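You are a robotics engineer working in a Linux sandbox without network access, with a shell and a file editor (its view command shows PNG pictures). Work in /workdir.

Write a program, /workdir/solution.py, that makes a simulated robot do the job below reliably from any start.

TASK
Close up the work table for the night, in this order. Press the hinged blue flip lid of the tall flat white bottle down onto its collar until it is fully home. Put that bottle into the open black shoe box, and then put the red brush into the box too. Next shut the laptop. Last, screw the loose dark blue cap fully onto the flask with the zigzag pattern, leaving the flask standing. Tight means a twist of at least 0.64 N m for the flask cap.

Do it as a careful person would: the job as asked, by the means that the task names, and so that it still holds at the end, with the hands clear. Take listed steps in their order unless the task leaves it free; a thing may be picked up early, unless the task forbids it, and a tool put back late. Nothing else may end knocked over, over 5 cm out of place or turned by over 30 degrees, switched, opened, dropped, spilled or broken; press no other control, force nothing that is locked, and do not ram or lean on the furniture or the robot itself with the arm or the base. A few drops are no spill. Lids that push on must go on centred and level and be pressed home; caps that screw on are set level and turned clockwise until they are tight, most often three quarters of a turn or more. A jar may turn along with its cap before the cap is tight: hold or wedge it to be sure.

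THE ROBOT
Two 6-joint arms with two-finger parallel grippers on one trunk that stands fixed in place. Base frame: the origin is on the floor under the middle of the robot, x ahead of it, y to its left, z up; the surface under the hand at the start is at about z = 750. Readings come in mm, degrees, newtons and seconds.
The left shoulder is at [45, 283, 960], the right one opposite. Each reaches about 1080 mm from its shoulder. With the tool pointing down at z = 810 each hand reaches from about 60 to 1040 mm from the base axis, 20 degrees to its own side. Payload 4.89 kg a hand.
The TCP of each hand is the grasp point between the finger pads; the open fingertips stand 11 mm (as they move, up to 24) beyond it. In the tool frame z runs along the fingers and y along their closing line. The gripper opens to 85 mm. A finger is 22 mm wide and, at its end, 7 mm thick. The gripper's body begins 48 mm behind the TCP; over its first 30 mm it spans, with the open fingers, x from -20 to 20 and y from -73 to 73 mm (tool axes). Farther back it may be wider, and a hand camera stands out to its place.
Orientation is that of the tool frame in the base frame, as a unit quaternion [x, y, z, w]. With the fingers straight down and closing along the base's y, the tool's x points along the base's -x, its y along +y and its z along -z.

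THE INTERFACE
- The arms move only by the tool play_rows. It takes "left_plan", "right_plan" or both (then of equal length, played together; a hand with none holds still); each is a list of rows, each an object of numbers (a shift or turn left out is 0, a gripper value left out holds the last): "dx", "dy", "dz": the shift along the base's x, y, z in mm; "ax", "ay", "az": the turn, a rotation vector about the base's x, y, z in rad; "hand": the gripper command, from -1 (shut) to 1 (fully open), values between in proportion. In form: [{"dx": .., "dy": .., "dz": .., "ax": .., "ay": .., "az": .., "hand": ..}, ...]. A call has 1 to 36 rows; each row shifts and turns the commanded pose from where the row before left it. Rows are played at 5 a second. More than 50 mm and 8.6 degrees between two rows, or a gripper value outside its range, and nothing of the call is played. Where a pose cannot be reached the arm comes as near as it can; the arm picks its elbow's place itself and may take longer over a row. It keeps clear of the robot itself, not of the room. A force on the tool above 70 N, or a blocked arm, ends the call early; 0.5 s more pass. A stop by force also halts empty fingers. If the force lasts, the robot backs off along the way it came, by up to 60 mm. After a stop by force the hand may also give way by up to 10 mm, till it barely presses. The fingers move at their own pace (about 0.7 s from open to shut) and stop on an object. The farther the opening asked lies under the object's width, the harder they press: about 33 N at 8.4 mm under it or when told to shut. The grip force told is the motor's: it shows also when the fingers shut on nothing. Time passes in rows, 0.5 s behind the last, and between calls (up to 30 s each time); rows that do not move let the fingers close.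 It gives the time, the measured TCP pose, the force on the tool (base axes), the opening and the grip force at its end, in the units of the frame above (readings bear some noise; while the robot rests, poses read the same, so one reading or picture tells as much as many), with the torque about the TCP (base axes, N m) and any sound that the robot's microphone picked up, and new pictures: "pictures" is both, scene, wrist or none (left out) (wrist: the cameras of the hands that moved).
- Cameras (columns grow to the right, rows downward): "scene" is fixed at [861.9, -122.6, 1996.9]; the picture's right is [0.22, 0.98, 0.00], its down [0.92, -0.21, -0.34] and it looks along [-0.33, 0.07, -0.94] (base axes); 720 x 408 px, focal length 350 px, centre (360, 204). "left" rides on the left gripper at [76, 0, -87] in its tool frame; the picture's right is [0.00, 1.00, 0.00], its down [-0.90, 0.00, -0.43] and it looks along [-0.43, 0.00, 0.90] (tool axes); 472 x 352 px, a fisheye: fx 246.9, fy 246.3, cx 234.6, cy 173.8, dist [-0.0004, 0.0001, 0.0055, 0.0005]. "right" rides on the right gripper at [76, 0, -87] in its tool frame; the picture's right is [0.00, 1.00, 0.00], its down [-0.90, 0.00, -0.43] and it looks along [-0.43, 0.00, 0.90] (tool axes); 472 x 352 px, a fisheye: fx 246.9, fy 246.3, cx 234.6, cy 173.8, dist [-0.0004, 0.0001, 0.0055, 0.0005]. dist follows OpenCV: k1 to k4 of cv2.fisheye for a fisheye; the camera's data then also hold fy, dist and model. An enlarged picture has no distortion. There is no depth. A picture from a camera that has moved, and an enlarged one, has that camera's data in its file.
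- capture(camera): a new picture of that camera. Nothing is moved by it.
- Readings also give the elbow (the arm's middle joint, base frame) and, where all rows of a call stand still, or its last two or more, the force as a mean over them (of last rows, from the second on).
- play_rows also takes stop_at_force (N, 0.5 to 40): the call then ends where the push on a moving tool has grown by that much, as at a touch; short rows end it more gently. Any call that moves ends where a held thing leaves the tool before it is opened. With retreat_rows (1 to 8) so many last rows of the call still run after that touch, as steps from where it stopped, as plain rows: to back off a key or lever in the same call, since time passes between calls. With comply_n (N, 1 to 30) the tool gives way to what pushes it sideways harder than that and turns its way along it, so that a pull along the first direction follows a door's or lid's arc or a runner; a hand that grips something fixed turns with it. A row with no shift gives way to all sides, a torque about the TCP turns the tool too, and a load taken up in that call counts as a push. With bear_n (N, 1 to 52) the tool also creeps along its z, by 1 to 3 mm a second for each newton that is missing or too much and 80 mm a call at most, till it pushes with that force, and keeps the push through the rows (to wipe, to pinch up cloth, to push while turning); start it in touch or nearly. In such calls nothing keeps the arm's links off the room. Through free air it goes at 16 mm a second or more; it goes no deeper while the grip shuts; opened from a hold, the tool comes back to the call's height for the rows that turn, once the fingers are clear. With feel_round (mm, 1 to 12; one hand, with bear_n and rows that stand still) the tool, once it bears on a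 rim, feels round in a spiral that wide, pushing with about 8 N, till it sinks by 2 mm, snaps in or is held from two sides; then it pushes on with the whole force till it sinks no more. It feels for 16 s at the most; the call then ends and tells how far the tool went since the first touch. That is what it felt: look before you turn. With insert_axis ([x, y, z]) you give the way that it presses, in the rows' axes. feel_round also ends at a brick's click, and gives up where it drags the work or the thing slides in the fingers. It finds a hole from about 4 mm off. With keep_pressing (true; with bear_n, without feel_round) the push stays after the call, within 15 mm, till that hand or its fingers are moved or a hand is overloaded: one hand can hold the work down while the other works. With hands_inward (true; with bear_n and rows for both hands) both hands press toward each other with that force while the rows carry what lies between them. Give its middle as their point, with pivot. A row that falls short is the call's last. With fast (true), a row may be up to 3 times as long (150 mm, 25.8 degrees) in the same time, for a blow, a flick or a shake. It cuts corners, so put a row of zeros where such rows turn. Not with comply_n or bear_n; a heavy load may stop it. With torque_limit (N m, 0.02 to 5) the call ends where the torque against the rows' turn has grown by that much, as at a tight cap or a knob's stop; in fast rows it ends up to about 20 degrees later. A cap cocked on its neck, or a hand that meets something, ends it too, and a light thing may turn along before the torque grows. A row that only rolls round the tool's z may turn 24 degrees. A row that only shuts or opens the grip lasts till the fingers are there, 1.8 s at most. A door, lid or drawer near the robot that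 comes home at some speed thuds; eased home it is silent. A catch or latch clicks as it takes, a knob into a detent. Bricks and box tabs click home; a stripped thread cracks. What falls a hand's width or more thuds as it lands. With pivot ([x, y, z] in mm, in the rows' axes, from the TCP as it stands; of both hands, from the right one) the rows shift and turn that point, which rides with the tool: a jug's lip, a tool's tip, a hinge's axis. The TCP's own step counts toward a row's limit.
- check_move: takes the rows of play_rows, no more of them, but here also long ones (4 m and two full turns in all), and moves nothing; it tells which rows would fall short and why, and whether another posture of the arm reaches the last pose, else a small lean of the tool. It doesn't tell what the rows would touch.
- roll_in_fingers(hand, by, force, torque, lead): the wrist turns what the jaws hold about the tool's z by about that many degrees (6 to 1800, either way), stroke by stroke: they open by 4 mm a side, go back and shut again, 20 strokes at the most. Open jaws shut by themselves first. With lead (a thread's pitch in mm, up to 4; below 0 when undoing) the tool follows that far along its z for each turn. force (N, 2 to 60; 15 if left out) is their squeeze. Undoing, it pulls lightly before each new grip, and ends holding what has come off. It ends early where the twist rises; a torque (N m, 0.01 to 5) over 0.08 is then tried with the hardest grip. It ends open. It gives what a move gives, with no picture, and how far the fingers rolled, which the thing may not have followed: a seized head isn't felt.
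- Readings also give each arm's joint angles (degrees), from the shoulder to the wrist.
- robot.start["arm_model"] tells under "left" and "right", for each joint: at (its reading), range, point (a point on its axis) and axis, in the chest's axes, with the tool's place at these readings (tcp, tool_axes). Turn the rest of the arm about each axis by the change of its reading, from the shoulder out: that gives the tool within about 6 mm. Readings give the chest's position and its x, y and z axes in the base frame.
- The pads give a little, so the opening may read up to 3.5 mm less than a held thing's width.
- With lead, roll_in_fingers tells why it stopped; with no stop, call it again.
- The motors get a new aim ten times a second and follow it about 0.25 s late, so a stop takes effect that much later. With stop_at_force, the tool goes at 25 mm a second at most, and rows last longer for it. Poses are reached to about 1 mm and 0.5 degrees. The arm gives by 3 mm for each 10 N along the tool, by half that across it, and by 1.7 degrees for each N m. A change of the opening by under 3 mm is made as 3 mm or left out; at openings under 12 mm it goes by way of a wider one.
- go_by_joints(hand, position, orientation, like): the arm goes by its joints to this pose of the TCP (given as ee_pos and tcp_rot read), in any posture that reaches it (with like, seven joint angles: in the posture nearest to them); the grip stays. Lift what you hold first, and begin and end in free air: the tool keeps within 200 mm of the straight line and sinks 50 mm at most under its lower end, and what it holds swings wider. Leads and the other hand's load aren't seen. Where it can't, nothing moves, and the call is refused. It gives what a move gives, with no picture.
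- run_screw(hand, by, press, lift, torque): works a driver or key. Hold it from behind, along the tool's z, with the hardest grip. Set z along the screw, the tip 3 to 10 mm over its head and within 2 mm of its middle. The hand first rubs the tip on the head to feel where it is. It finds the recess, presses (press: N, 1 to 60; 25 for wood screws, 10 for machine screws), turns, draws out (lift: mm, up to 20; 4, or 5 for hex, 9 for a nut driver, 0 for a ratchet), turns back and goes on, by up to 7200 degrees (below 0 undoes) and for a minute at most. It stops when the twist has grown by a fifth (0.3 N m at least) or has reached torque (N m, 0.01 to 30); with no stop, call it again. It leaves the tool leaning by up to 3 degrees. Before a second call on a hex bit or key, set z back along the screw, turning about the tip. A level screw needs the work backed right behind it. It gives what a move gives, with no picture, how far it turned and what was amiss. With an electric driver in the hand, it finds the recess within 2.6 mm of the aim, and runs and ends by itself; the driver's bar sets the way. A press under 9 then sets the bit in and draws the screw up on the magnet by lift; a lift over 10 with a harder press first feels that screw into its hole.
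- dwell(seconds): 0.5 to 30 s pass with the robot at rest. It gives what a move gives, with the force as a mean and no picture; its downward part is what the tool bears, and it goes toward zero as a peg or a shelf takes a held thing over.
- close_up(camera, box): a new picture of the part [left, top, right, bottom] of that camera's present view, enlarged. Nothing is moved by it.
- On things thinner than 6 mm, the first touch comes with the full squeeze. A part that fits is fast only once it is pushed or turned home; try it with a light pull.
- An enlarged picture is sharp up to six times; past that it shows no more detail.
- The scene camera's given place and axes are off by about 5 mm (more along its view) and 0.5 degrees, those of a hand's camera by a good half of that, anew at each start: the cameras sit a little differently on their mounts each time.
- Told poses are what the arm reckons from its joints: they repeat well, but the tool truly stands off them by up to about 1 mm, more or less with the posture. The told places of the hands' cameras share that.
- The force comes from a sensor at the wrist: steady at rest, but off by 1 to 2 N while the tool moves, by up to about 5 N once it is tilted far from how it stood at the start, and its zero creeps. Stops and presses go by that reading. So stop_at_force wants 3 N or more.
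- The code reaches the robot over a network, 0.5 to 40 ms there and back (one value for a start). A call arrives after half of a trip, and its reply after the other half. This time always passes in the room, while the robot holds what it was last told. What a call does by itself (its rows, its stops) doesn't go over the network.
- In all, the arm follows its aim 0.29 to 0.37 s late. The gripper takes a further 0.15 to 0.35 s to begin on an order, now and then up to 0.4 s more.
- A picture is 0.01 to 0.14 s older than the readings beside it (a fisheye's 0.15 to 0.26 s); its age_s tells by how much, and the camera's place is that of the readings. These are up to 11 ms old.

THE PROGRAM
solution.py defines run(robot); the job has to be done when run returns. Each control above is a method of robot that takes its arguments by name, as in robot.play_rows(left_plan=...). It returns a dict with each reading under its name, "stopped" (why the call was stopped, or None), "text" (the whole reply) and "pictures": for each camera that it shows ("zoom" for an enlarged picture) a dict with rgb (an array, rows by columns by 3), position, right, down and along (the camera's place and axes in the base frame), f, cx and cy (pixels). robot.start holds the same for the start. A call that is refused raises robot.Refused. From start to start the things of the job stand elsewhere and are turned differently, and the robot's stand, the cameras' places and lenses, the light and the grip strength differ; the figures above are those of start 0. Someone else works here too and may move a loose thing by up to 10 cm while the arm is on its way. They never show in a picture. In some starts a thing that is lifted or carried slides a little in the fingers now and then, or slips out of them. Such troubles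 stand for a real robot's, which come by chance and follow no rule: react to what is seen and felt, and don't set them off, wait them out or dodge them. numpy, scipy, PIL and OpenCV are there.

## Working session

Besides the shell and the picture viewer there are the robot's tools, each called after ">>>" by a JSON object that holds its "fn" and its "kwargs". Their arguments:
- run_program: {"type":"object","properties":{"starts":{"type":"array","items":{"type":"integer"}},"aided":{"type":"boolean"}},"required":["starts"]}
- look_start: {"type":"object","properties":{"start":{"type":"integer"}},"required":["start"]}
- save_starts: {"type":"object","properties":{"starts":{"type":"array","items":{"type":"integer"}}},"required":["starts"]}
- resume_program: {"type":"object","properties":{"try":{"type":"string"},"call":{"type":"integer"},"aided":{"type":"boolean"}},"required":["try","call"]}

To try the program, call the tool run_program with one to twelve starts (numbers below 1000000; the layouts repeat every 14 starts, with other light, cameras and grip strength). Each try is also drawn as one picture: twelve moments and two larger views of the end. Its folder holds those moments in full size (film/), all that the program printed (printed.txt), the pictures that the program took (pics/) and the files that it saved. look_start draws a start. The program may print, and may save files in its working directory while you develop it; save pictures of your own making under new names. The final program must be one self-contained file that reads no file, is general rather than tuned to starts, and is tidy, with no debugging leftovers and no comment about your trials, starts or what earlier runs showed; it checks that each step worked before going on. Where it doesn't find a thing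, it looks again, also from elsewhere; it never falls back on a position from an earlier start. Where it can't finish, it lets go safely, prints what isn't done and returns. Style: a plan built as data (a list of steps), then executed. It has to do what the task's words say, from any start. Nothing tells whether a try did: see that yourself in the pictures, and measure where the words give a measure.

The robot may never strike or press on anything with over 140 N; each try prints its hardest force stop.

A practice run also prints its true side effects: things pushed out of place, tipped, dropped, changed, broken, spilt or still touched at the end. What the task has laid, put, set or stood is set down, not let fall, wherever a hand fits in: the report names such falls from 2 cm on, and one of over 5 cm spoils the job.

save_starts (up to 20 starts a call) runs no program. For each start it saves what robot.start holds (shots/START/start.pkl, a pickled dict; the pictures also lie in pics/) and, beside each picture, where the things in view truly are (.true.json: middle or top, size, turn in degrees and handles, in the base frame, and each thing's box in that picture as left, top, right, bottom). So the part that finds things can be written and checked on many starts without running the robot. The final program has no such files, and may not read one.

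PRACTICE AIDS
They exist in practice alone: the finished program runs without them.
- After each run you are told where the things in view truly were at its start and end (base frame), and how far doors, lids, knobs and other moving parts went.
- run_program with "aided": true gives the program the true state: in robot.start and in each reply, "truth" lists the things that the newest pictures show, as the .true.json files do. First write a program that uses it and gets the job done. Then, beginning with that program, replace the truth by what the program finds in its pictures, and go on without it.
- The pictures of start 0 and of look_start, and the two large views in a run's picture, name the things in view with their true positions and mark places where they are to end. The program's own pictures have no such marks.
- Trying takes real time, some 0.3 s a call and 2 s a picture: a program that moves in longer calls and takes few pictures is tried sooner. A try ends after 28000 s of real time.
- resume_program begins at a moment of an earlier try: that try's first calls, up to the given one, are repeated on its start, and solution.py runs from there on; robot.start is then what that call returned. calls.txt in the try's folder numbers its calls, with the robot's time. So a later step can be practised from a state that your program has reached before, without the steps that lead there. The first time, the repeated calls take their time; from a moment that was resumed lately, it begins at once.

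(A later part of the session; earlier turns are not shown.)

View /workdir/tmp/ends.png

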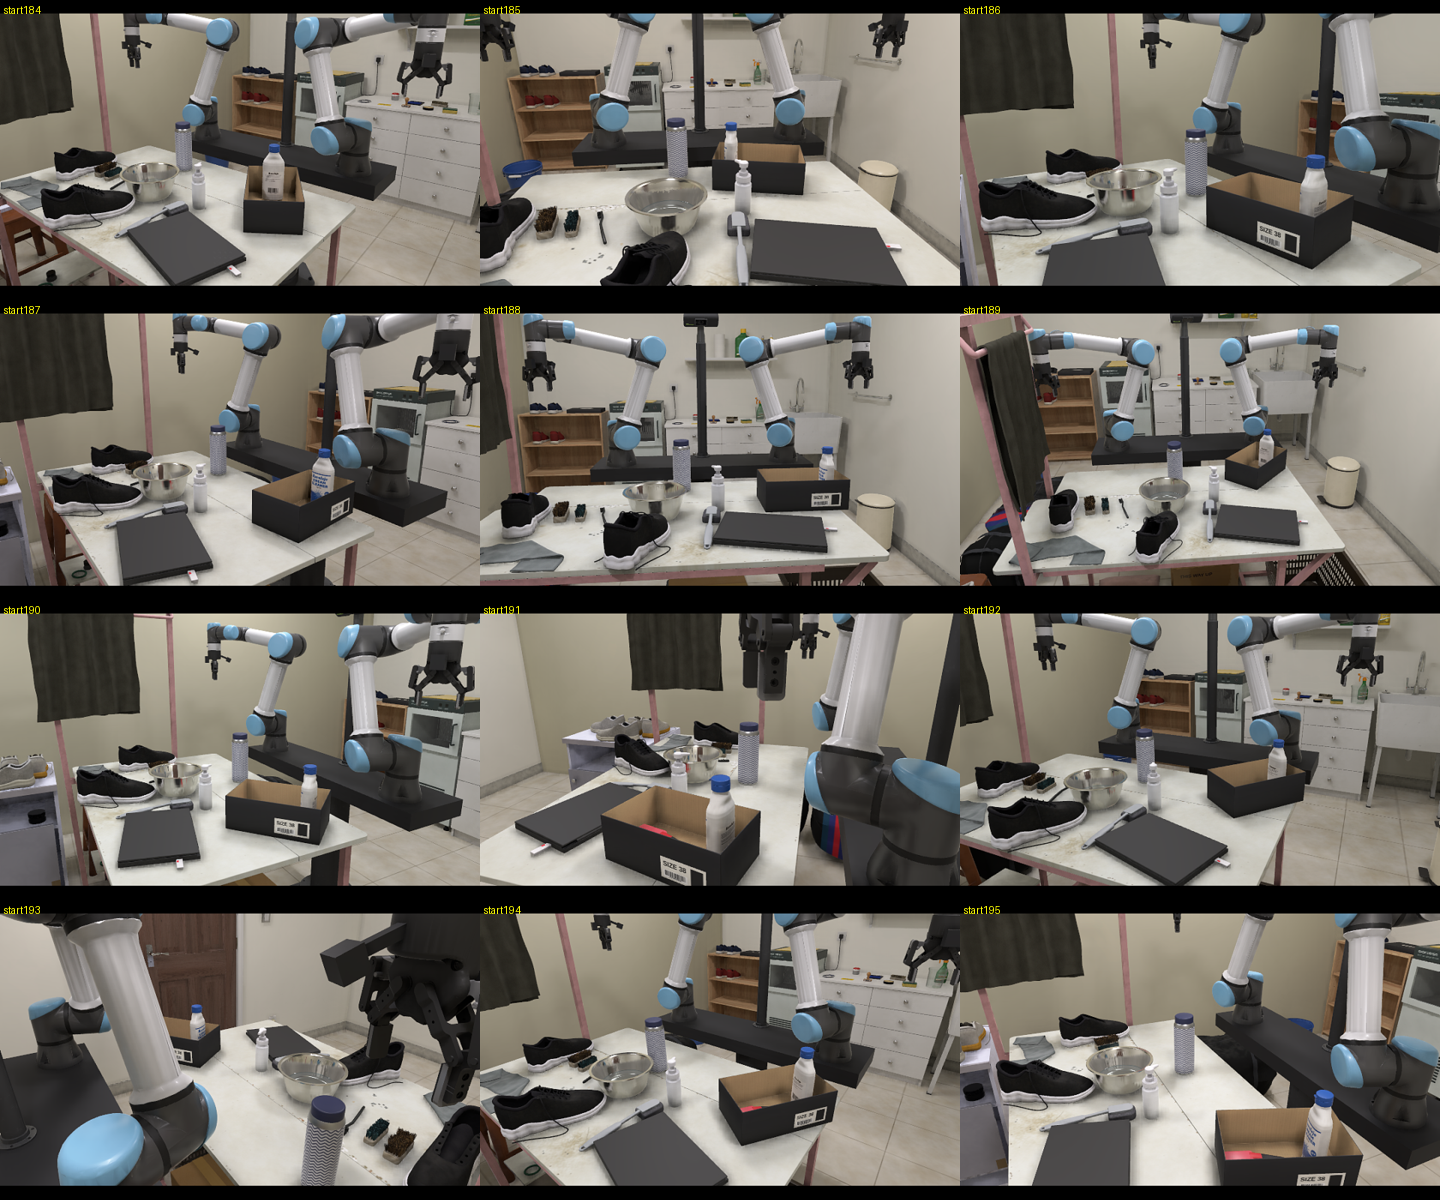

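```bash
cd /workdir; sed -n 1,420p solution.py
```

```text
"""Close up the work table: bottle lid, bottle and brush into the box, laptop shut, cap onto the flask."""
import collections
import functools
import itertools
import math

import cv2
import numpy as np
from scipy import ndimage, optimize
from scipy.spatial.distance import cdist
from scipy.spatial.transform import Rotation

# Lengths are in mm, angles in degrees, forces in N, twists in N m. A pose is (position, matrix of the tool's axes).
UP = np.array([0.0, 0.0, 1.0])
TABLE = 750.0
STAND_FRONT, STAND_TOP = 200.0, 800.0  # the robot's own stand
WORK_AREA = (230.0, -680.0), (1000.0, 600.0)
CELL = 6.0  # of the maps of the work area
WIDEST = 85.0  # opening of the jaws
MARGIN, FAR = 25.0, 45.0  # the gap wanted round the arms, and the gap beyond which more makes no difference
CRAMPED, ROOMY = -8.0, 48.0  # ratings of a hand's room
SEATED, TIGHT, SNUG = 0.3, 0.76, 0.92  # twists of the cap; the task asks for 0.64
ATTEMPTS = 12  # at each step


# --------------------------------------------------------------------------- geometry

def unit(v):
    v = np.asarray(v, float)
    return v / max(np.linalg.norm(v), 1e-9)


def wrap(degrees, period=360.0):
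    return (degrees + period / 2) % period - period / 2


def heading(degrees):
    return np.array([math.cos(math.radians(degrees)), math.sin(math.radians(degrees)), 0.0])


def azimuth(v):
    return math.degrees(math.atan2(v[1], v[0]))


def at(point, z):
    """The point over or under `point` at the height z."""
    return np.array([point[0], point[1], z], float)


def apart(a, b):
    """Distance between two points as seen from above."""
    return math.hypot(a[0] - b[0], a[1] - b[1])


def cross(a, b):
    return np.array([a[1] * b[2] - a[2] * b[1], a[2] * b[0] - a[0] * b[2], a[0] * b[1] - a[1] * b[0]])


def turn(axis, degrees):
    """Matrix of a turn about an axis."""
    return cv2.Rodrigues(unit(axis) * math.radians(degrees))[0]


def angle_about(axis, a, b):
    """The turn about a unit axis that takes the direction a to b."""
    return math.degrees(math.atan2(axis @ cross(a, b), a @ b - (axis @ a) * (axis @ b)))


def pointing(yaw, lean=0.0):
    """Tool axes with the fingers down and the camera opposite `yaw`; they then swing by `lean` toward `yaw`."""
    return turn(UP, yaw) @ turn([0, 1, 0], -lean) @ np.diag([-1.0, 1.0, -1.0])


def between(start, end, step=40.0, angle=8.0):
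    """Poses on the straight way from one pose to another, without the first."""
    shift = end[0] - start[0]
    spin = Rotation.from_matrix(end[1] @ start[1].T).as_rotvec()
    count = int(max(1, math.ceil(np.linalg.norm(shift) / step), math.ceil(math.degrees(np.linalg.norm(spin)) / angle)))
    return [(start[0] + shift * k / count, cv2.Rodrigues(spin * k / count)[0] @ start[1]) for k in range(1, count + 1)]


class Kinematics:
    """One arm: three parallel pitch joints between a base joint and a two-joint wrist."""

    def __init__(self, model, chest):
        real = [i for i, (low, high) in enumerate(model["range"]) if high > low]
        self.real = real
        self.rest = np.array(model["at"])[real]
        self.limits = np.array(model["range"])[real]
        self.point = np.array(model["point"])[real] + chest
        self.axis = np.array([unit(a) for a in np.array(model["axis"])[real]])
        self.tcp = np.array(model["tcp"]) + chest
        self.tool = Rotation.from_matrix(np.array(model["tool_axes"]).T).as_matrix()
        self.wrist = self.point[4] + self.axis[4] * ((self.point[5] - self.point[4]) @ self.axis[4])
        self.base = self.point[0]

    def links(self, joints):
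        """Shoulder, elbow and the three wrist points at these joint angles."""
        rot, shift, places = np.eye(3), np.zeros(3), []
        for point, axis, change in zip(self.point[:5], self.axis, joints - self.rest):
            places.append(rot @ point + shift)
            rot = rot @ turn(axis, change)
            shift = places[-1] - rot @ point
        return np.array(places[1:] + [rot @ self.wrist + shift])

    def solve(self, position, rot, flipped=False):
        """Joint angles (elbow up) for a pose, or None; `flipped` picks the wrist's other posture."""
        point, axis, pitch_axis = self.point, self.axis, self.axis[1]
        whole = rot @ self.tool.T
        reach = position + whole @ (self.wrist - self.tcp) - self.base
        aside = pitch_axis @ (self.wrist - self.base) / max(math.hypot(*reach[:2]), 1e-6)
        if abs(aside) > 0.9:
            return None
        swing = angle_about(axis[0], pitch_axis, heading(azimuth(reach) + 90 - math.degrees(math.asin(aside))))
        swung = turn(axis[0], swing)
        roll_axis = swung.T @ whole @ axis[5]
        side = np.sign(axis[4] @ cross(pitch_axis, axis[5])) * (-1 if flipped else 1)
        pitch = angle_about(pitch_axis, axis[4], side * unit(cross(pitch_axis, roll_axis)))
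        pitched = turn(pitch_axis, pitch)
        bend = angle_about(axis[4], axis[5], pitched.T @ roll_axis)
        left_over = (swung @ pitched @ turn(axis[4], bend)).T @ whole
        roll = angle_about(axis[5], self.tool[:, 0], left_over @ self.tool[:, 0])
        goal = self.base + swung.T @ reach - pitched @ (self.wrist - point[3]) - point[1]
        upper, fore, goal = (v - pitch_axis * (v @ pitch_axis) for v in (point[2] - point[1], point[3] - point[2], goal))
        cosine = (goal @ goal - upper @ upper - fore @ fore) / (2 * np.linalg.norm(upper) * np.linalg.norm(fore))
        if abs(cosine) > 1:
            return None
        elbow = math.degrees(math.acos(cosine)) - angle_about(pitch_axis, upper, fore)
        shoulder = angle_about(pitch_axis, upper + turn(pitch_axis, elbow) @ fore, goal)
        tilt = (pitch - shoulder - elbow) * np.sign(axis[3] @ pitch_axis)
        middle = self.limits.mean(axis=1)
        return middle + wrap(self.rest + [swing, shoulder, elbow, tilt, bend, roll] - middle)

    def slack(self, joints):
        """Degrees left to the nearest joint end, stretched elbow or straight wrist."""
        if joints is None:
            return -180.0
        ends = np.minimum(joints - self.limits[:, 0], self.limits[:, 1] - joints)
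        return min(ends.min(), ends[2] - 5, joints[2] - 15, abs(joints[4]) - 12)


# --------------------------------------------------------------------------- room for the arms

def fingertip(opening):
    """How far the fingertips stand beyond the TCP."""
    return float(np.interp(opening, [0, 38, 66, 85], [23.4, 22.0, 17.0, 10.5]))


@functools.lru_cache(maxsize=64)
def gripper_balls(opening):
    """The hand as balls (x, y, z, radius) in its tool frame."""
    pad, tip = opening / 2, fingertip(opening)
    half = [(x, pad + 5, tip - z, 7) for x in (-5, 5) for z in (7, 18, 30)]
    half += [(0, pad + 10, tip - 45, 16), (0, pad + 22, tip - 51, 14), (0, pad / 2 + 10, -52, 19),
             (0, pad / 2 + 40, -62, 14), (0, pad / 4 + 50, -84, 14), (0, 22, -80, 24), (-41, 7, -100, 16),
             (-41, 7, -115, 16), (84, 3, -104, 18)]
    middle = [(0, 0, -70, 22), (6, 0, -63, 15), (0, 0, -125, 39), (0, 0, -150, 39), (0, 0, -175, 39), (0, 0, -205, 42), (55, 0, -119, 10)]
    return np.array(half + [(x, -y, z, r) for x, y, z, r in half] + middle, float)


def arm_balls(links):
    """The arm's links as balls in the base frame."""
    shoulder, elbow, first, second, third = links
    across, down = unit(second - first), unit(third - second)
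    pieces = [(shoulder, elbow + 135 * across, 62, 8), (elbow + 135 * across, elbow, 62, 3), (elbow, first, 46, 10),
              (first - 25 * across, second, 52, 4), (second - 20 * down, third + 20 * down, 50, 4)]
    return np.vstack([np.column_stack([np.linspace(a, b, count), np.full(count, radius)]) for a, b, radius, count in pieces])


def gap_to_itself(balls, pose):
    """The room that an arm's balls (links, then hand) leave to the robot's own rules against folding up."""
    upper_arm, forearm, wrist, hand = np.split(balls, [8, 21, 29])
    flange = cdist([backed(pose, 160)[0]], np.linspace(forearm[3, :3], forearm[-1, :3], 30)).min()
    return min(3 * (flange - 126), gap_between(hand, forearm), gap_between(np.vstack([wrist, hand]), upper_arm) - 24)


def composed(frame, pose):
    """A pose given in a frame, in the base frame."""
    return frame[0] + frame[1] @ pose[0], frame[1] @ pose[1]


def inverse(pose):
    return -pose[1].T @ pose[0], pose[1].T


def raised(pose, height):
    return pose[0] + height * UP, pose[1]


def backed(pose, distance):
    """The pose drawn back along the fingers."""
    return pose[0] - distance * pose[1][:, 2], pose[1]


def alike(pose, other):
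    return np.linalg.norm(pose[0] - other[0]) < 22 and np.trace(pose[1].T @ other[1]) > 2.95


def placed(balls, pose):
    """Balls given in a frame, in the base frame."""
    return np.column_stack([balls[:, :3] @ pose[1].T + pose[0], balls[:, 3]])


def gap_to_posts(balls, posts):
    """Least gap between balls and upright posts (x, y, top, radius); a post as wide as a bowl narrows toward its foot."""
    balls = balls[balls[:, 2] - balls[:, 3] < posts[:, 2].max(initial=0) + FAR]
    if len(balls):
        low, high = (balls[:, :3] - balls[:, 3:]).min(axis=0) - FAR, (balls[:, :2] + balls[:, 3:]).max(axis=0) + FAR
        posts = posts[(posts[:, :3] + posts[:, 3:] > low).all(axis=1) & (posts[:, :2] - posts[:, 3:] < high).all(axis=1)]
    if not len(balls) or not len(posts):
        return FAR
    above = balls[:, 2, None] - posts[:, 2]
    radii = posts[:, 3] + 0.4 * (posts[:, 3] > 100) * np.minimum(above + balls[:, 3, None], 0)
    beside = np.maximum(cdist(balls[:, :2], posts[:, :2]) - radii, 0)
    return min(FAR, float((np.hypot(beside, np.maximum(above, 0)) - balls[:, 3, None]).min()))


def gap_between(balls, others):
    return float((cdist(balls[:, :3], others[:, :3]) - balls[:, 3, None] - others[:, 3]).min())


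class Failed(Exception):
    """An attempt at a step did not work."""


class Arm:
    """One arm: its readings, what it could do, and its moves."""

    def __init__(self, rig, name):
        self.rig, self.name = rig, name
        self.model = Kinematics(rig.state["arm_model"][name], np.array(rig.state["chest position"]))
        self.outward = math.copysign(1, self.model.base[1])
        self.camera = self.pose[1].T @ (rig.state["pictures"][name]["position"] - self.pose[0])
        self.parking = at(self.model.base + 370 * heading(48 * self.outward), TABLE + 440), pointing(20 * self.outward)
        self.parked = self.balls(self.parking, WIDEST)
        self.held, self.grasp, self.load = None, None, np.zeros((0, 4))
        self.shunned = []  # poses that the hand was kept from

    def read(self, what):
        return self.rig.state[f"{self.name}_{what}"]

    @property
    def other(self):
        return next(arm for arm in self.rig.arms if arm is not self)

    @property
    def pose(self):
        return np.array(self.read("ee_pos")), Rotation.from_quat(self.read("tcp_rot")).as_matrix()

    @property
    def opening(self):
        return self.read("grip_width")

    def holds(self, thing, grasp=None):
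        """Note what is in the fingers; with a grasp it is carried along."""
        self.held, self.grasp, self.load = thing, grasp, np.zeros((0, 4))
        if grasp is not None:
            self.load = placed(np.vstack([thing.balls(), thing.balls() - [0, 0, 0.7 * thing.slide, 0]]), inverse(grasp))

    def bearing(self, point):
        return azimuth(point - self.model.base)

    def balls(self, pose, opening):
        """Arm and hand at a pose that is within reach."""
        return np.vstack([arm_balls(self.model.links(self.model.solve(*pose))), placed(gripper_balls(opening), pose)])

    def body(self):
        joints = np.array(self.read("joint angles"))[self.model.real]
        hand = np.vstack([gripper_balls(self.opening), self.load])
        return np.vstack([arm_balls(self.model.links(joints)), placed(hand, self.pose)])

    def resting(self):
        """The arm's balls while the other arm works."""
        return self.parked if self.held is None else self.body()

    def reaches(self, poses, slack=4.0):
        """Whether the joints can follow these neighbouring poses with some degrees to spare."""
        last = None
        for pose in poses:
            joints = self.model.solve(*pose)
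            if self.model.slack(joints) < slack or (last is not None and np.abs(joints - last).max() > 60):
                return False
            last = joints
        return True

    def room(self, poses, obstacles, opening, load=None, other=None):
        """Least gaps along the poses: to known things, furniture and the other arm's balls; to the clutter."""
        if not self.reaches(poses):
            return np.full(2, -math.inf)
        least = np.full(2, FAR)
        if other is not None:
            other = other + np.outer(other[:, 3] > 60, [0, 0, 0, 36])  # the robot keeps farther from its upper arms
        for pose in poses:
            balls = self.balls(pose, opening)
            if gap_to_itself(balls, pose) < 2:
                return np.full(2, -math.inf)
            bulky = balls[balls[:, 3] > 17]
            floor = np.where(bulky[:, 0] < STAND_FRONT + bulky[:, 3], STAND_TOP, TABLE)
            balls = balls if load is None else np.vstack([balls, placed(load, pose)])
            least = np.minimum(least, [gap_to_posts(balls, posts) for posts in obstacles])
            least[0] = min(least[0], (bulky[:, 2] - bulky[:, 3] - floor).min(), FAR if other is None else gap_between(balls, other))
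        return least

    def route(self, start, goal, height, tuck=0):
        """Poses up to a height, round the arm's base (nearer to it by `tuck`) and down to the goal, turning the way the wrist allows."""
        def polar(pose):
            yaw = azimuth(pose[1][:, 1]) - 90
            lean = math.degrees(math.atan2(pose[1][:, 2] @ heading(yaw), -pose[1][2, 2]))
            roll = self.model.solve(at(pose[0], TABLE + 200), pointing(yaw))
            bearing = self.bearing(pose[0])
            turned = wrap(yaw - bearing) if roll is None else self.outward * roll[5] + wrap(yaw - bearing - self.outward * roll[5])
            return np.array([apart(pose[0], self.model.base), bearing, max(pose[0][2], height), turned, lean])

        def pose_of(radius, bearing, z, turned, lean):
            return at(self.model.base + radius * heading(bearing), z), pointing(bearing + turned, lean)

        rows = np.linspace(polar(start), polar(goal), 13)
        rows[:, 0] -= tuck * np.sin(np.linspace(0, math.pi, len(rows)))
        corners = [start, *(pose_of(*row) for row in rows), goal]
        return thinned([pose for a, b in zip(corners, corners[1:]) for pose in between(a, b, 10, 2)], start)

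    def find_route(self, start, goal, obstacles, other):
        """A direct route, or else one by way of a pose high in front of the arm; None if there is neither."""
        poses = self.direct_route(start, goal, obstacles, other)
        if poses:
            return poses
        inward = -20 * self.outward
        halfway = at(self.model.base + 430 * heading(inward), TABLE + 450), pointing(inward)
        there = self.direct_route(start, halfway, obstacles, other)
        onward = there and self.direct_route(halfway, goal, obstacles, other)
        return onward and there + onward

    def direct_route(self, start, goal, obstacles, other):
        """The lowest route that keeps the margin, or as much of it as its ends do; else the roomiest that is safe, or None."""
        first, last = (self.room([pose], obstacles, self.opening, self.load, other) for pose in (start, goal))
        if last[0] < 0:
            return None
        wanted = np.minimum(MARGIN, (np.minimum(first, last) if first[0] > -math.inf else last) - 3)
        tight = []
        for tuck, height in itertools.product((0, 120, 200, -120), np.arange(min(start[0][2], goal[0][2]), TABLE + 560, 25)):
            poses = self.route(start, goal, height, tuck)
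            room = self.room(poses, obstacles, self.opening, self.load, other)
            if (room >= wanted).all():
                return poses
            if (room >= np.minimum(wanted - 5, 8)).all() and (room >= np.minimum(wanted, 0)).all():
                tight.append(((room - wanted).min(), poses))
        return max(tight, key=lambda each: each[0], default=(0, None))[1]

    def rows(self, poses, step, angle=8.0):
        rows, last = [], self.pose
        for corner in poses:
            for pose in between(last, corner, step, angle):
                spin = Rotation.from_matrix(pose[1] @ last[1].T).as_rotvec()
                rows.append(dict(zip(("dx", "dy", "dz", "ax", "ay", "az"), map(float, [*(pose[0] - last[0]), *spin]))))
                last = pose
        return rows

    def play(self, rows, **options):
        """Play rows in as many calls as they need; True if all were played."""
        for first in range(0, len(rows), 36):
            if self.rig.call("play_rows", **{f"{self.name}_plan": rows[first:first + 36]}, **options)["stopped"]:
                return False
        return True

    def stopped_by(self, cause):
        return cause in (self.rig.state["stopped"] or "")

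    def follow(self, poses, step=45.0, **options):
        """Go through the poses on straight lines; True if nothing kept the hand from the last."""
        return self.play(self.rows(poses, step), **options) and np.linalg.norm(self.pose[0] - poses[-1][0]) < 8

    def touch(self, pose, step, force):
        """Feel toward a pose; True if the hand met something. A load that slides stops it too, but not twice at one spot."""
        last = None
        for _ in range(4):
            self.follow([pose], step, stop_at_force=force)
            if not self.stopped_by("force"):
                return False
            if last is not None and np.linalg.norm(self.pose[0] - last) < 3:
                break
            last = self.pose[0]
        return True

    def shift(self, by, step=45.0, **options):
        position, rot = self.pose
        return self.follow([(position + by, rot)], step, **options)

    def settle(self, pose, tolerance=0.6):
        """Take out what a move or a load has left between the hand and a pose."""
        for _ in range(3):
            if np.linalg.norm(self.pose[0] - pose[0]) < tolerance:
                return
            self.follow([pose])

    def open(self, width):
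        if abs(self.opening - width) > 2:
            self.play([{"hand": 2 * width / WIDEST - 1}])

    def squeeze(self):
        """Shut the jaws; returns their opening."""
        self.play([{"hand": -1.0}])
        return self.opening

    def twist(self):
        """The torque about the upright at rest."""
        self.play([{"dx": 0.0}] * 3)
        return self.read("moment")[2]


def thinned(poses, start):
    """As few of a path's close poses as keep its rows short enough and its corners."""
    kept, last = [], start
    for pose, ahead in zip(poses, poses[1:]):
        came, goes = pose[0] - last[0], ahead[0] - pose[0]
        corner = np.linalg.norm(came) > 3 and np.linalg.norm(goes) > 1 and unit(came) @ unit(goes) < 0.8
        if corner or len(between(last, ahead, 44, 8)) > 1:
            kept.append(pose)
            last = pose
    return kept + poses[-1:]
```

```bash
cd /workdir; sed -n 420,860p solution.py
```

```text
class Rig:
    """The robot, with its newest readings."""

    def __init__(self, robot):
        self.robot, self.state = robot, dict(robot.start)
        self.arms = [Arm(self, "left"), Arm(self, "right")]

    def call(self, name, **arguments):
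        reply = getattr(self.robot, name)(**arguments)
        self.state.update(reply)
        return reply


# --------------------------------------------------------------------------- pictures

def ramp(value, low, high):
    return np.clip((value - low) / (high - low), 0, 1)


def ring(centre, radius, first=(1, 0, 0), second=(0, 1, 0), count=24):
    """Points of a circle in the plane of two directions."""
    angle = np.linspace(0, 2 * math.pi, count, endpoint=False)[:, None]
    return centre + radius * (np.cos(angle) * first + np.sin(angle) * second)


def grid(low, high, cell, z):
    """Points of a level grid, by rows of x and columns of y."""
    x, y = np.meshgrid(np.arange(low[0], high[0], cell), np.arange(low[1], high[1], cell), indexing="ij")
    return np.dstack([x, y, np.full_like(x, z)]).astype(float)


def anywhere(points):
    return np.ones(points.shape[:-1], bool)


def depth_within(cells):
    """How far each cell of the work area lies inside a region of it."""
    return ndimage.distance_transform_edt(np.pad(cells, 1))[1:-1, 1:-1] * CELL


def looked_up(values, points):
    """A map of the work area at the places of points."""
    return ndimage.map_coordinates(values, np.moveaxis((points[..., :2] - WORK_AREA[0]) / CELL, -1, 0), order=0)


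class View:
    """One picture with its camera. Colours are scaled so that the table is white."""

    def __init__(self, picture, robot_balls):
        self.origin = np.array(picture["position"])
        self.axes = np.array([unit(picture[name]) for name in ("right", "down", "along")])
        self.focal = np.array([picture["f"], picture.get("fy", picture["f"])])
        self.centre = np.array([picture["cx"], picture["cy"]]) - 0.5
        self.fisheye = picture["dist"] if picture.get("model") == "fisheye" else None
        rgb = cv2.GaussianBlur(picture["rgb"].astype(np.float32), (0, 0), 0.7)
        self.seen = self.unhidden(rgb.shape[:2], robot_balls)
        self.rgb = rgb / self.white(rgb)
        self.grey = self.rgb.mean(axis=2)
        self.glare = (rgb.min(axis=2) > 215) & (rgb.max(axis=2) > 248)
        self.rgb[self.glare] = self.grey[self.glare, None]
        self.shares = {}

    def project(self, points):
        local = (points - self.origin) @ self.axes.T
        aside = np.maximum(np.hypot(local[..., 0], local[..., 1]), 1e-6)
        angle = np.minimum(np.arctan2(aside, local[..., 2]), 1.5)
        if self.fisheye is None:
            radius = np.tan(angle)
        else:
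            radius = angle * np.polyval([*self.fisheye[::-1], 1.0], angle * angle)
        return local[..., :2] * (radius / aside)[..., None] * self.focal + self.centre

    def sample(self, image, points):
        """An image of this view at the places of points in the room; zero outside."""
        pixels = self.project(points).astype(np.float32)
        values = cv2.remap(image, pixels.reshape(-1, pixels.shape[-2], 2), None, cv2.INTER_LINEAR)
        return values.reshape(pixels.shape[:-1] + image.shape[2:])

    def steepness(self, points):
        """The sine of the angle at which the view looks down on points."""
        rays = self.origin - points
        return np.maximum(rays[..., 2], 0) / np.linalg.norm(rays, axis=-1)

    def unhidden(self, size, balls):
        """Where the picture shows neither the robot nor the rim of the lens."""
        seen = np.ones(size, np.uint8)
        if self.fisheye is not None:
            rows, columns = np.indices(size)
            seen[np.hypot(columns - self.centre[0], rows - self.centre[1]) > 1.04 * self.focal[0]] = 0
        for *middle, radius in balls:
            toward, distance = unit(middle - self.origin), np.linalg.norm(middle - self.origin)
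            if distance > 1.5 * radius and toward @ self.axes[2] > 0.3:
                first = unit(cross(toward, self.axes[1]))
                outline = self.project(ring(middle, 1.1 * radius + 1, first, cross(toward, first), 12))
                cv2.fillConvexPoly(seen, cv2.convexHull(outline.round().astype(np.int32)), 0)
        return seen.astype(np.float32)

    def white(self, rgb):
        """The usual colour of the bright, plain parts of the picture."""
        colours = rgb[self.seen > 0][::7]
        plain = colours[np.ptp(colours, axis=1) < 0.22 * colours.max(axis=1)]
        plain = plain if len(plain) > 200 else colours
        level = plain.mean(axis=1)
        low, high = np.percentile(level, [65, 90])
        return np.maximum(np.median(plain[(level >= low) & (level <= high)], axis=0), 20)

    def share(self, colour):
        """How much each pixel looks like a colour, from 0 to 1."""
        if colour not in self.shares:
            self.shares[colour] = colour(self).astype(np.float32)
        return self.shares[colour]


def blue(view):
    r, g, b = np.moveaxis(view.rgb, 2, 0)
    return np.maximum(ramp(b - r, 0.13, 0.27), ramp((b - r) / (b + 0.1), 0.3, 0.5)) * ramp(g - r, -0.01, 0.03)


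def navy(view):
    r, g, b = np.moveaxis(view.rgb, 2, 0)
    return ramp((b - np.maximum(r, g)) / (b + 0.1), 0.07, 0.15) * ramp(np.abs(g - r), 0.09, 0.05) * ramp(view.grey, 0.85, 0.65)


def red(view):
    r, g, b = np.moveaxis(view.rgb, 2, 0)
    return ramp((r - g) / (r + 0.1), 0.15, 0.35) * ramp(g - b, 0.06, 0.02)


def pink(view):
    r, g, b = np.moveaxis(view.rgb, 2, 0)
    return ramp((r - g) / (r + 0.1), 0.07, 0.15) * ramp(np.abs(g - b), 0.09, 0.05)


def brown(view):
    r, g, b = np.moveaxis(view.rgb, 2, 0)
    return ramp((r - b) / (r + 0.08), 0.14, 0.24) * ramp((g - b) / (g + 0.08), 0.06, 0.12)


def dark(view):
    return ramp(view.grey, 0.62, 0.38) * ramp(np.ptp(view.rgb, axis=2), 0.14, 0.08)


def black(view):
    return ramp(view.grey, 0.42, 0.2) * ramp(np.ptp(view.rgb, axis=2), 0.12, 0.06)


def inky(view):
    return np.maximum(navy(view), ramp(view.grey, 0.62, 0.38))


def not_black(view):
    return ramp(view.grey, 0.16, 0.3)


def pale(view):
    return ramp(view.grey, 0.3, 0.55) * ramp(np.ptp(view.rgb, axis=2) / (view.grey + 0.1), 0.35, 0.2)


def milky(view):
    """The bottle's white and its print, both a shade bluer than the table."""
    _, g, b = np.moveaxis(view.rgb, 2, 0)
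    return np.maximum(ramp((b - g) / (view.grey + 0.1), 0.01, 0.03) * not_black(view), view.glare)


def gleaming(view):
    """White plastic that faces the light, brighter than the table."""
    return ramp(view.grey, 0.9, 1.1) * (0.5 + 0.5 * view.share(milky))


def bare(view):
    """Wide, even stretches of the table's own colour; glare counts for little."""
    level = np.log(view.grey + 0.1)
    detail = np.abs(cv2.GaussianBlur(level, (0, 0), 1.0) - cv2.GaussianBlur(level, (0, 0), 2.5))
    r, g, b = np.moveaxis(cv2.GaussianBlur(view.rgb, (0, 0), 1.5) / (view.grey[..., None] + 0.1), 2, 0)
    plain = (detail < 0.016) & (b - g < 0.018) & (np.maximum(r, g) - b < 0.07) & (view.grey > 0.5) & (view.seen > 0)
    plain = cv2.morphologyEx(plain.astype(np.uint8), cv2.MORPH_OPEN, cv2.getStructuringElement(cv2.MORPH_ELLIPSE, (11, 11)))
    _, labels, sizes, _ = cv2.connectedComponentsWithStats(plain)
    wide = plain * (sizes[:, cv2.CC_STAT_AREA] > 500)[labels]
    return cv2.dilate(wide, np.ones((3, 3), np.uint8)) * np.where(view.glare, 0.3, 1.0)


def edges(view, points):
    """The edges that a view shows on a level grid, as complex numbers whose angle is twice their direction."""
    slope = np.gradient(view.sample(np.log(view.grey + 0.1), points))
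    slope = slope[0] + 1j * slope[1]
    return slope ** 2 / (np.abs(slope) ** 2 + 0.04 ** 2)


def heights(views):
    """Two height maps of the work area: up to where no two views see bare table through it, and where they also agree in colour."""
    outline = np.full(grid(*WORK_AREA, CELL, TABLE).shape[:2], TABLE)
    tops = outline.copy()
    for z in np.arange(TABLE + 15, TABLE + 190, 12):
        points = grid(*WORK_AREA, CELL, z)
        filled = (sum(view.sample(view.share(bare), points) for view in views) < 1.5) & (outline > z - 46)
        outline[filled] = z
        points = points[filled]
        if len(points):
            colours = np.array([view.sample(view.rgb, points) for view in views])
            trust = np.array([view.sample(view.seen, points) * view.steepness(points) ** 2 for view in views])
            alike = np.abs(colours[:, None] - colours).max(axis=3) < 0.16
            filled[filled] = (alike * trust).sum(axis=1).max(axis=0) > 0.75 * trust.sum(axis=0)
            tops[ndimage.binary_opening(filled, np.ones((2, 2)))] = z
    return outline, tops


class Window:
    """The part of a view round a point, straightened, for comparing with a model's outline."""

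    def __init__(self, view, centre, radius, size=180):
        self.view, self.size = view, size
        along = unit(centre - view.origin)
        right = unit(cross(view.axes[1], along))
        self.axes = np.array([right, cross(along, right), along])
        self.scale = np.linalg.norm(centre - view.origin) * (size - 1) / (2 * radius)
        span = np.linspace(-radius, radius, size)
        self.points = centre + span[None, :, None] * self.axes[0] + span[:, None, None] * self.axes[1]
        self.seen = view.sample(view.seen, self.points)
        self.votes = {}

    def match(self, pieces, colours):
        """Per colour of some convex pieces (points, colour; later ones in front): votes, visible and whole area."""
        labels = np.zeros((self.size, self.size), np.uint8)
        for points, colour in pieces:
            local = (points - self.view.origin) @ self.axes.T
            pixels = local[:, :2] / np.maximum(local[:, 2:], 10) * self.scale + (self.size - 1) / 2
            cv2.fillConvexPoly(labels, cv2.convexHull((16 * pixels).round().astype(np.int32)), colours.index(colour) + 1, 8, 4)
        totals = []
        for label, colour in enumerate(colours, 1):
            if colour not in self.votes:
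                vote = self.view.sample(2 * self.view.share(colour) - 1, self.points) * self.seen
                self.votes[colour] = cv2.merge([vote, self.seen, np.ones_like(vote)])
            mask = cv2.compare(labels, label, cv2.CMP_EQ)
            totals.append(np.array(cv2.mean(self.votes[colour], mask)[:3]) * cv2.countNonZero(mask))
        return np.array(totals)


def climb(score, start, steps):
    """Parameters near `start` with the highest score."""
    best = np.array(start, float)
    for scale in (1.0, 0.4):
        simplex = np.vstack([np.zeros(len(steps)), np.eye(len(steps)) * scale]) - scale / 3
        found = optimize.minimize(lambda u, origin=best: -score(origin + u * steps), simplex[0], method="Nelder-Mead",
                                  options={"initial_simplex": simplex, "xatol": 0.03, "fatol": math.inf, "maxfev": 160})
        best = best + found.x * steps
    return best


# --------------------------------------------------------------------------- the things of the job

def block(origin, axes, *spans):
    """Corners of a block that spans (from, to) along each of three directions."""
    return origin + np.array(list(itertools.product(*spans)), float) @ np.array(axes)


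def row_of_posts(start, end, radius):
    """Posts from one top point to another."""
    count = int(apart(start, end) / radius) + 2
    return np.column_stack([np.linspace(start, end, count), np.full(count, radius)])


class Thing:
    """A thing with a model; `place` holds x, y and whatever else the model needs."""

    name = ""
    colours = {}  # the model's colours with their weights; it is spotted by a level patch of the first
    level, patch, round_patch = TABLE, (0, 0), False
    extent, steps, tries = 0, (), 2  # radius of the model; first steps of a fit, and how many guesses it follows up
    enough = 0.4
    distance, standoff = 0, 85  # from where it is best looked at, and from where the hand feels its way to it

    def __init__(self):
        self.place, self.lost = None, False
        self.missed_at = []  # where views from close by have failed to show it

    @property
    def position(self):
        return at(self.place, self.level)

    def guesses(self, x, y, yaw):
        """Places to start a fit from, given where the coloured patch lies."""
        return [(x, y)]

    def pieces(self, place, eye):
        """The coloured convex pieces that show the thing from a viewpoint."""
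        raise NotImplementedError

    def middle(self, place):
        return at(place, self.level)

    def vantages(self, bearing):
        """Per side from which it may be looked at: (yaw, lean, further distance) of the camera, in order of preference."""
        slants = (0, 0), (0, 80), (-12, 80), (20, 0), (20, 80), (35, 80)
        return [[(bearing + turned, *slant) for slant in slants] for turned in range(-120, 121, 30)]

    def posts(self):
        """The thing as an obstacle."""
        raise NotImplementedError

    def template(self, yaw, cell):
        """Weights that favour the colour inside the patch and not round it."""
        length, width = self.patch
        rim = 0.15 * width + 8
        reach = math.ceil((math.hypot(length, width) / 2 + rim) / cell)
        offsets = grid((-reach, -reach), (reach + 1, reach + 1), 1, 0) * cell
        along, across = np.abs(offsets @ heading(yaw)), np.abs(offsets @ heading(yaw + 90))
        beyond = np.hypot(along, across) - length / 2 if self.round_patch else np.maximum(along - length / 2, across - width / 2)
        inside, outside = beyond < -1, (beyond > 3) & (beyond < rim)
        return (inside / inside.sum() - 0.8 * outside / outside.sum()).astype(np.float32)

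    def spots(self, views, low, high, region, count=3):
        """The likeliest (score, x, y, yaw) of the coloured patch, from all views laid over each other at its height."""
        cell = min(8.0, self.patch[1] / 10)
        margin = self.patch[0]
        points = grid(np.subtract(low, margin), np.add(high, margin), cell, self.level)
        total, weight = np.zeros(points.shape[:2], np.float32), np.full(points.shape[:2], 0.05, np.float32)
        for view in views:
            trust = view.sample(view.seen, points) * view.steepness(points) ** 4
            total += trust * view.sample(view.share(next(iter(self.colours))), points)
            weight += trust
        yaws = [0] if self.round_patch else range(0, 180, 6)
        scores = np.array([cv2.filter2D(total / weight, -1, self.template(yaw, cell)) for yaw in yaws])
        inside = region(points) if region else ((points[..., :2] >= low) & (points[..., :2] <= high)).all(axis=2)
        best = np.where(inside, scores.max(axis=0), 0)
        found = []
        while len(found) < count and best.max() > 0.2:
            index = np.unravel_index(best.argmax(), best.shape)
            found.append((best.max(), *points[index][:2], yaws[scores[(slice(None), *index)].argmax()]))
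            best[np.linalg.norm(points - points[index], axis=2) < self.patch[1]] = 0
        return found

    def fit(self, views, guesses):
        """The best place near some guesses, with how well it matches (up to 1)."""
        middle = np.mean([self.middle(guess) for guess in guesses], axis=0)
        facing = [view for view in views if view.sample(view.seen, ring(middle, self.extent / 3)).mean() > 0.3]
        nearest = sorted(facing or views, key=lambda view: apart(view.origin, middle) + 0.3 * view.origin[2])
        windows = [Window(view, middle, self.extent) for view in nearest[:8]]

        def score(place):
            """Colours that the table has too can only count against a place."""
            votes, visible, _ = sum(self.match(window, place) for window in windows).T
            return (votes - visible * [colour in (pale, not_black) for colour in self.colours]) @ list(self.colours.values())

        def quality(totals):
            telling = [(votes, visible, whole) for (votes, visible, whole), colour in zip(totals, self.colours) if colour is not inky]
            return min((votes / max(visible, 0.6 * whole) for votes, visible, whole in telling if whole > 0.08 * totals[0][2]), default=0.0)

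        starts = sorted(guesses, key=score)[-self.tries:]
        place = max((climb(score, start, self.steps) for start in starts), key=score)
        matches = sorted((self.match(window, place) for window in windows), key=quality)
        return place, quality(sum(matches[(len(matches) - 1) // 2:]))  # other things may hide it in some of the views

    def match(self, window, place):
        return window.match(self.pieces(place, window.view.origin), list(self.colours))

    def find(self, views, region=None):
        """Update the place from the views, within a region or else near the last place; True if it was seen."""
        low, high = WORK_AREA if region else (self.place[:2] - 170, self.place[:2] + 170)
        fits = [(score, *self.fit(views, self.guesses(*spot))) for score, *spot in self.spots(views, low, high, region)]
        _, place, self.quality = max(fits, key=lambda fit: fit[0] * fit[2], default=(0, None, 0.0))
        if self.quality >= self.enough:
            self.move_to(place)
        return self.quality >= self.enough

    def move_to(self, place):
        self.place = np.array(place, float)

    def shown_by(self, view):
        """Whether the view would show most of the thing, past the robot's own parts."""
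        _, visible, whole = self.match(Window(view, self.middle(self.place), self.extent), self.place)[0]
        return visible > 0.6 * whole

    def still_there(self, view, tolerance=11.0):
        place, self.quality = self.fit([view], [self.place])
        moved, sight = at(place[:2] - self.place[:2], 0), self.position - view.origin
        doubt = 1 - np.clip(1.5 * view.steepness(self.position), 0.25, 1)  # a flat view tells little of the distance
        moved -= doubt * unit(at(sight, 0)) * (moved @ unit(at(sight, 0)))
        return self.quality >= 0.5 * self.enough and np.linalg.norm(moved) < tolerance


class Portable(Thing):
    """A thing that a hand carries. Its frame stands on the table, turned with it."""

    opening, widths = WIDEST, (0, 0)  # of the jaws before the grip, and least and most in it
    floor, backs_out = TABLE, False  # whether it is lifted along the fingers rather than straight up
    patience, off_middle = 8, 40  # the rating given up to save a second carry; its usual place in the box
    top_spots, press = (), 0  # where (along, aside, height) and how hard fingertips may press to slide it over the table
    slide, least_lift = 20, 12  # how far it can slide down in the fingers and still be held; how far it is lifted at first

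    @property
    def release(self):
        """The opening of the jaws that lets it go."""
        return min(self.widths[1] + 12, WIDEST)

    def frame(self, place=None):
        place = self.place if place is None else place
        return at(place, self.floor), turn(UP, place[2] if len(place) > 2 else 0)

    def put_at(self, place):
        self.place = np.array([*place, *self.place[len(place):]])

    def grasps(self):
        """Poses of the hand in the thing's frame, each with a bonus."""
        raise NotImplementedError

    def balls(self):
        """The thing's bulk in its frame."""
        raise NotImplementedError

    def posts(self):
        balls = placed(self.balls(), self.frame())
        return balls + np.outer(balls[:, 3], [0, 0, 1, 0])


class Bottle(Portable):
    """Place: x, y, the direction in which the lid shuts, the lid's angle."""

    name, colours = "bottle", {blue: 1}
    level, patch, round_patch = TABLE + 205, (40, 40), True
    extent, steps, tries, distance = 65, (4, 4, 15, 20), 4, 200
    opening, widths, standoff, slide = WIDEST, (30, 52), 115, 90
    patience, off_middle = 35, 106
    SHUT, WIDE_OPEN = 40, 150  # pictures do not tell smaller angles from a shut lid
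    BODY = [(0, y, z, 23) for y in (-18, 0, 18) for z in (15, 55, 95, 135)] + [(0, 0, 165, 25), (0, 0, 198, 21)]

    def guesses(self, x, y, yaw):
        """The blue patch is the collar, or else the open lid behind it."""
        return [(x, y, 0, 0)] + [(*(np.array([x, y, 0]) + ahead * heading(facing))[:2], facing, lid)
                                 for facing in range(0, 360, 20) for ahead, lid in ((0, 50), (0, 110), (30, 110), (0, 145), (38, 145))]

    def on_lid(self, place, angle, out, above):
        """A point of the lid at an angle: `out` from the hinge along it and `above` its inner face."""
        forward, lifted = heading(place[2]), turn(heading(place[2] - 90), angle)
        return at(place, self.level + 2) - 19.6 * forward + lifted @ (out * forward + above * UP)

    def pieces(self, place, eye):
        collar = np.vstack([ring(at(place, z), 19.6) for z in (self.level - 12.5, self.level)])
        angle = np.clip(place[3], 0, self.WIDE_OPEN)
        along = unit(self.on_lid(place, angle, 1, 0) - self.on_lid(place, angle, 0, 0))
```

```bash
cd /workdir; ls runs | tail -8; ls runs/$(ls runs | tail -1) | head -30
```

```text
067_start188
067_start189
067_start190
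067_start191
067_start192
067_start193
067_start194
067_start195
calls.txt
film
film.png
pics
printed.txt
solution.py
```

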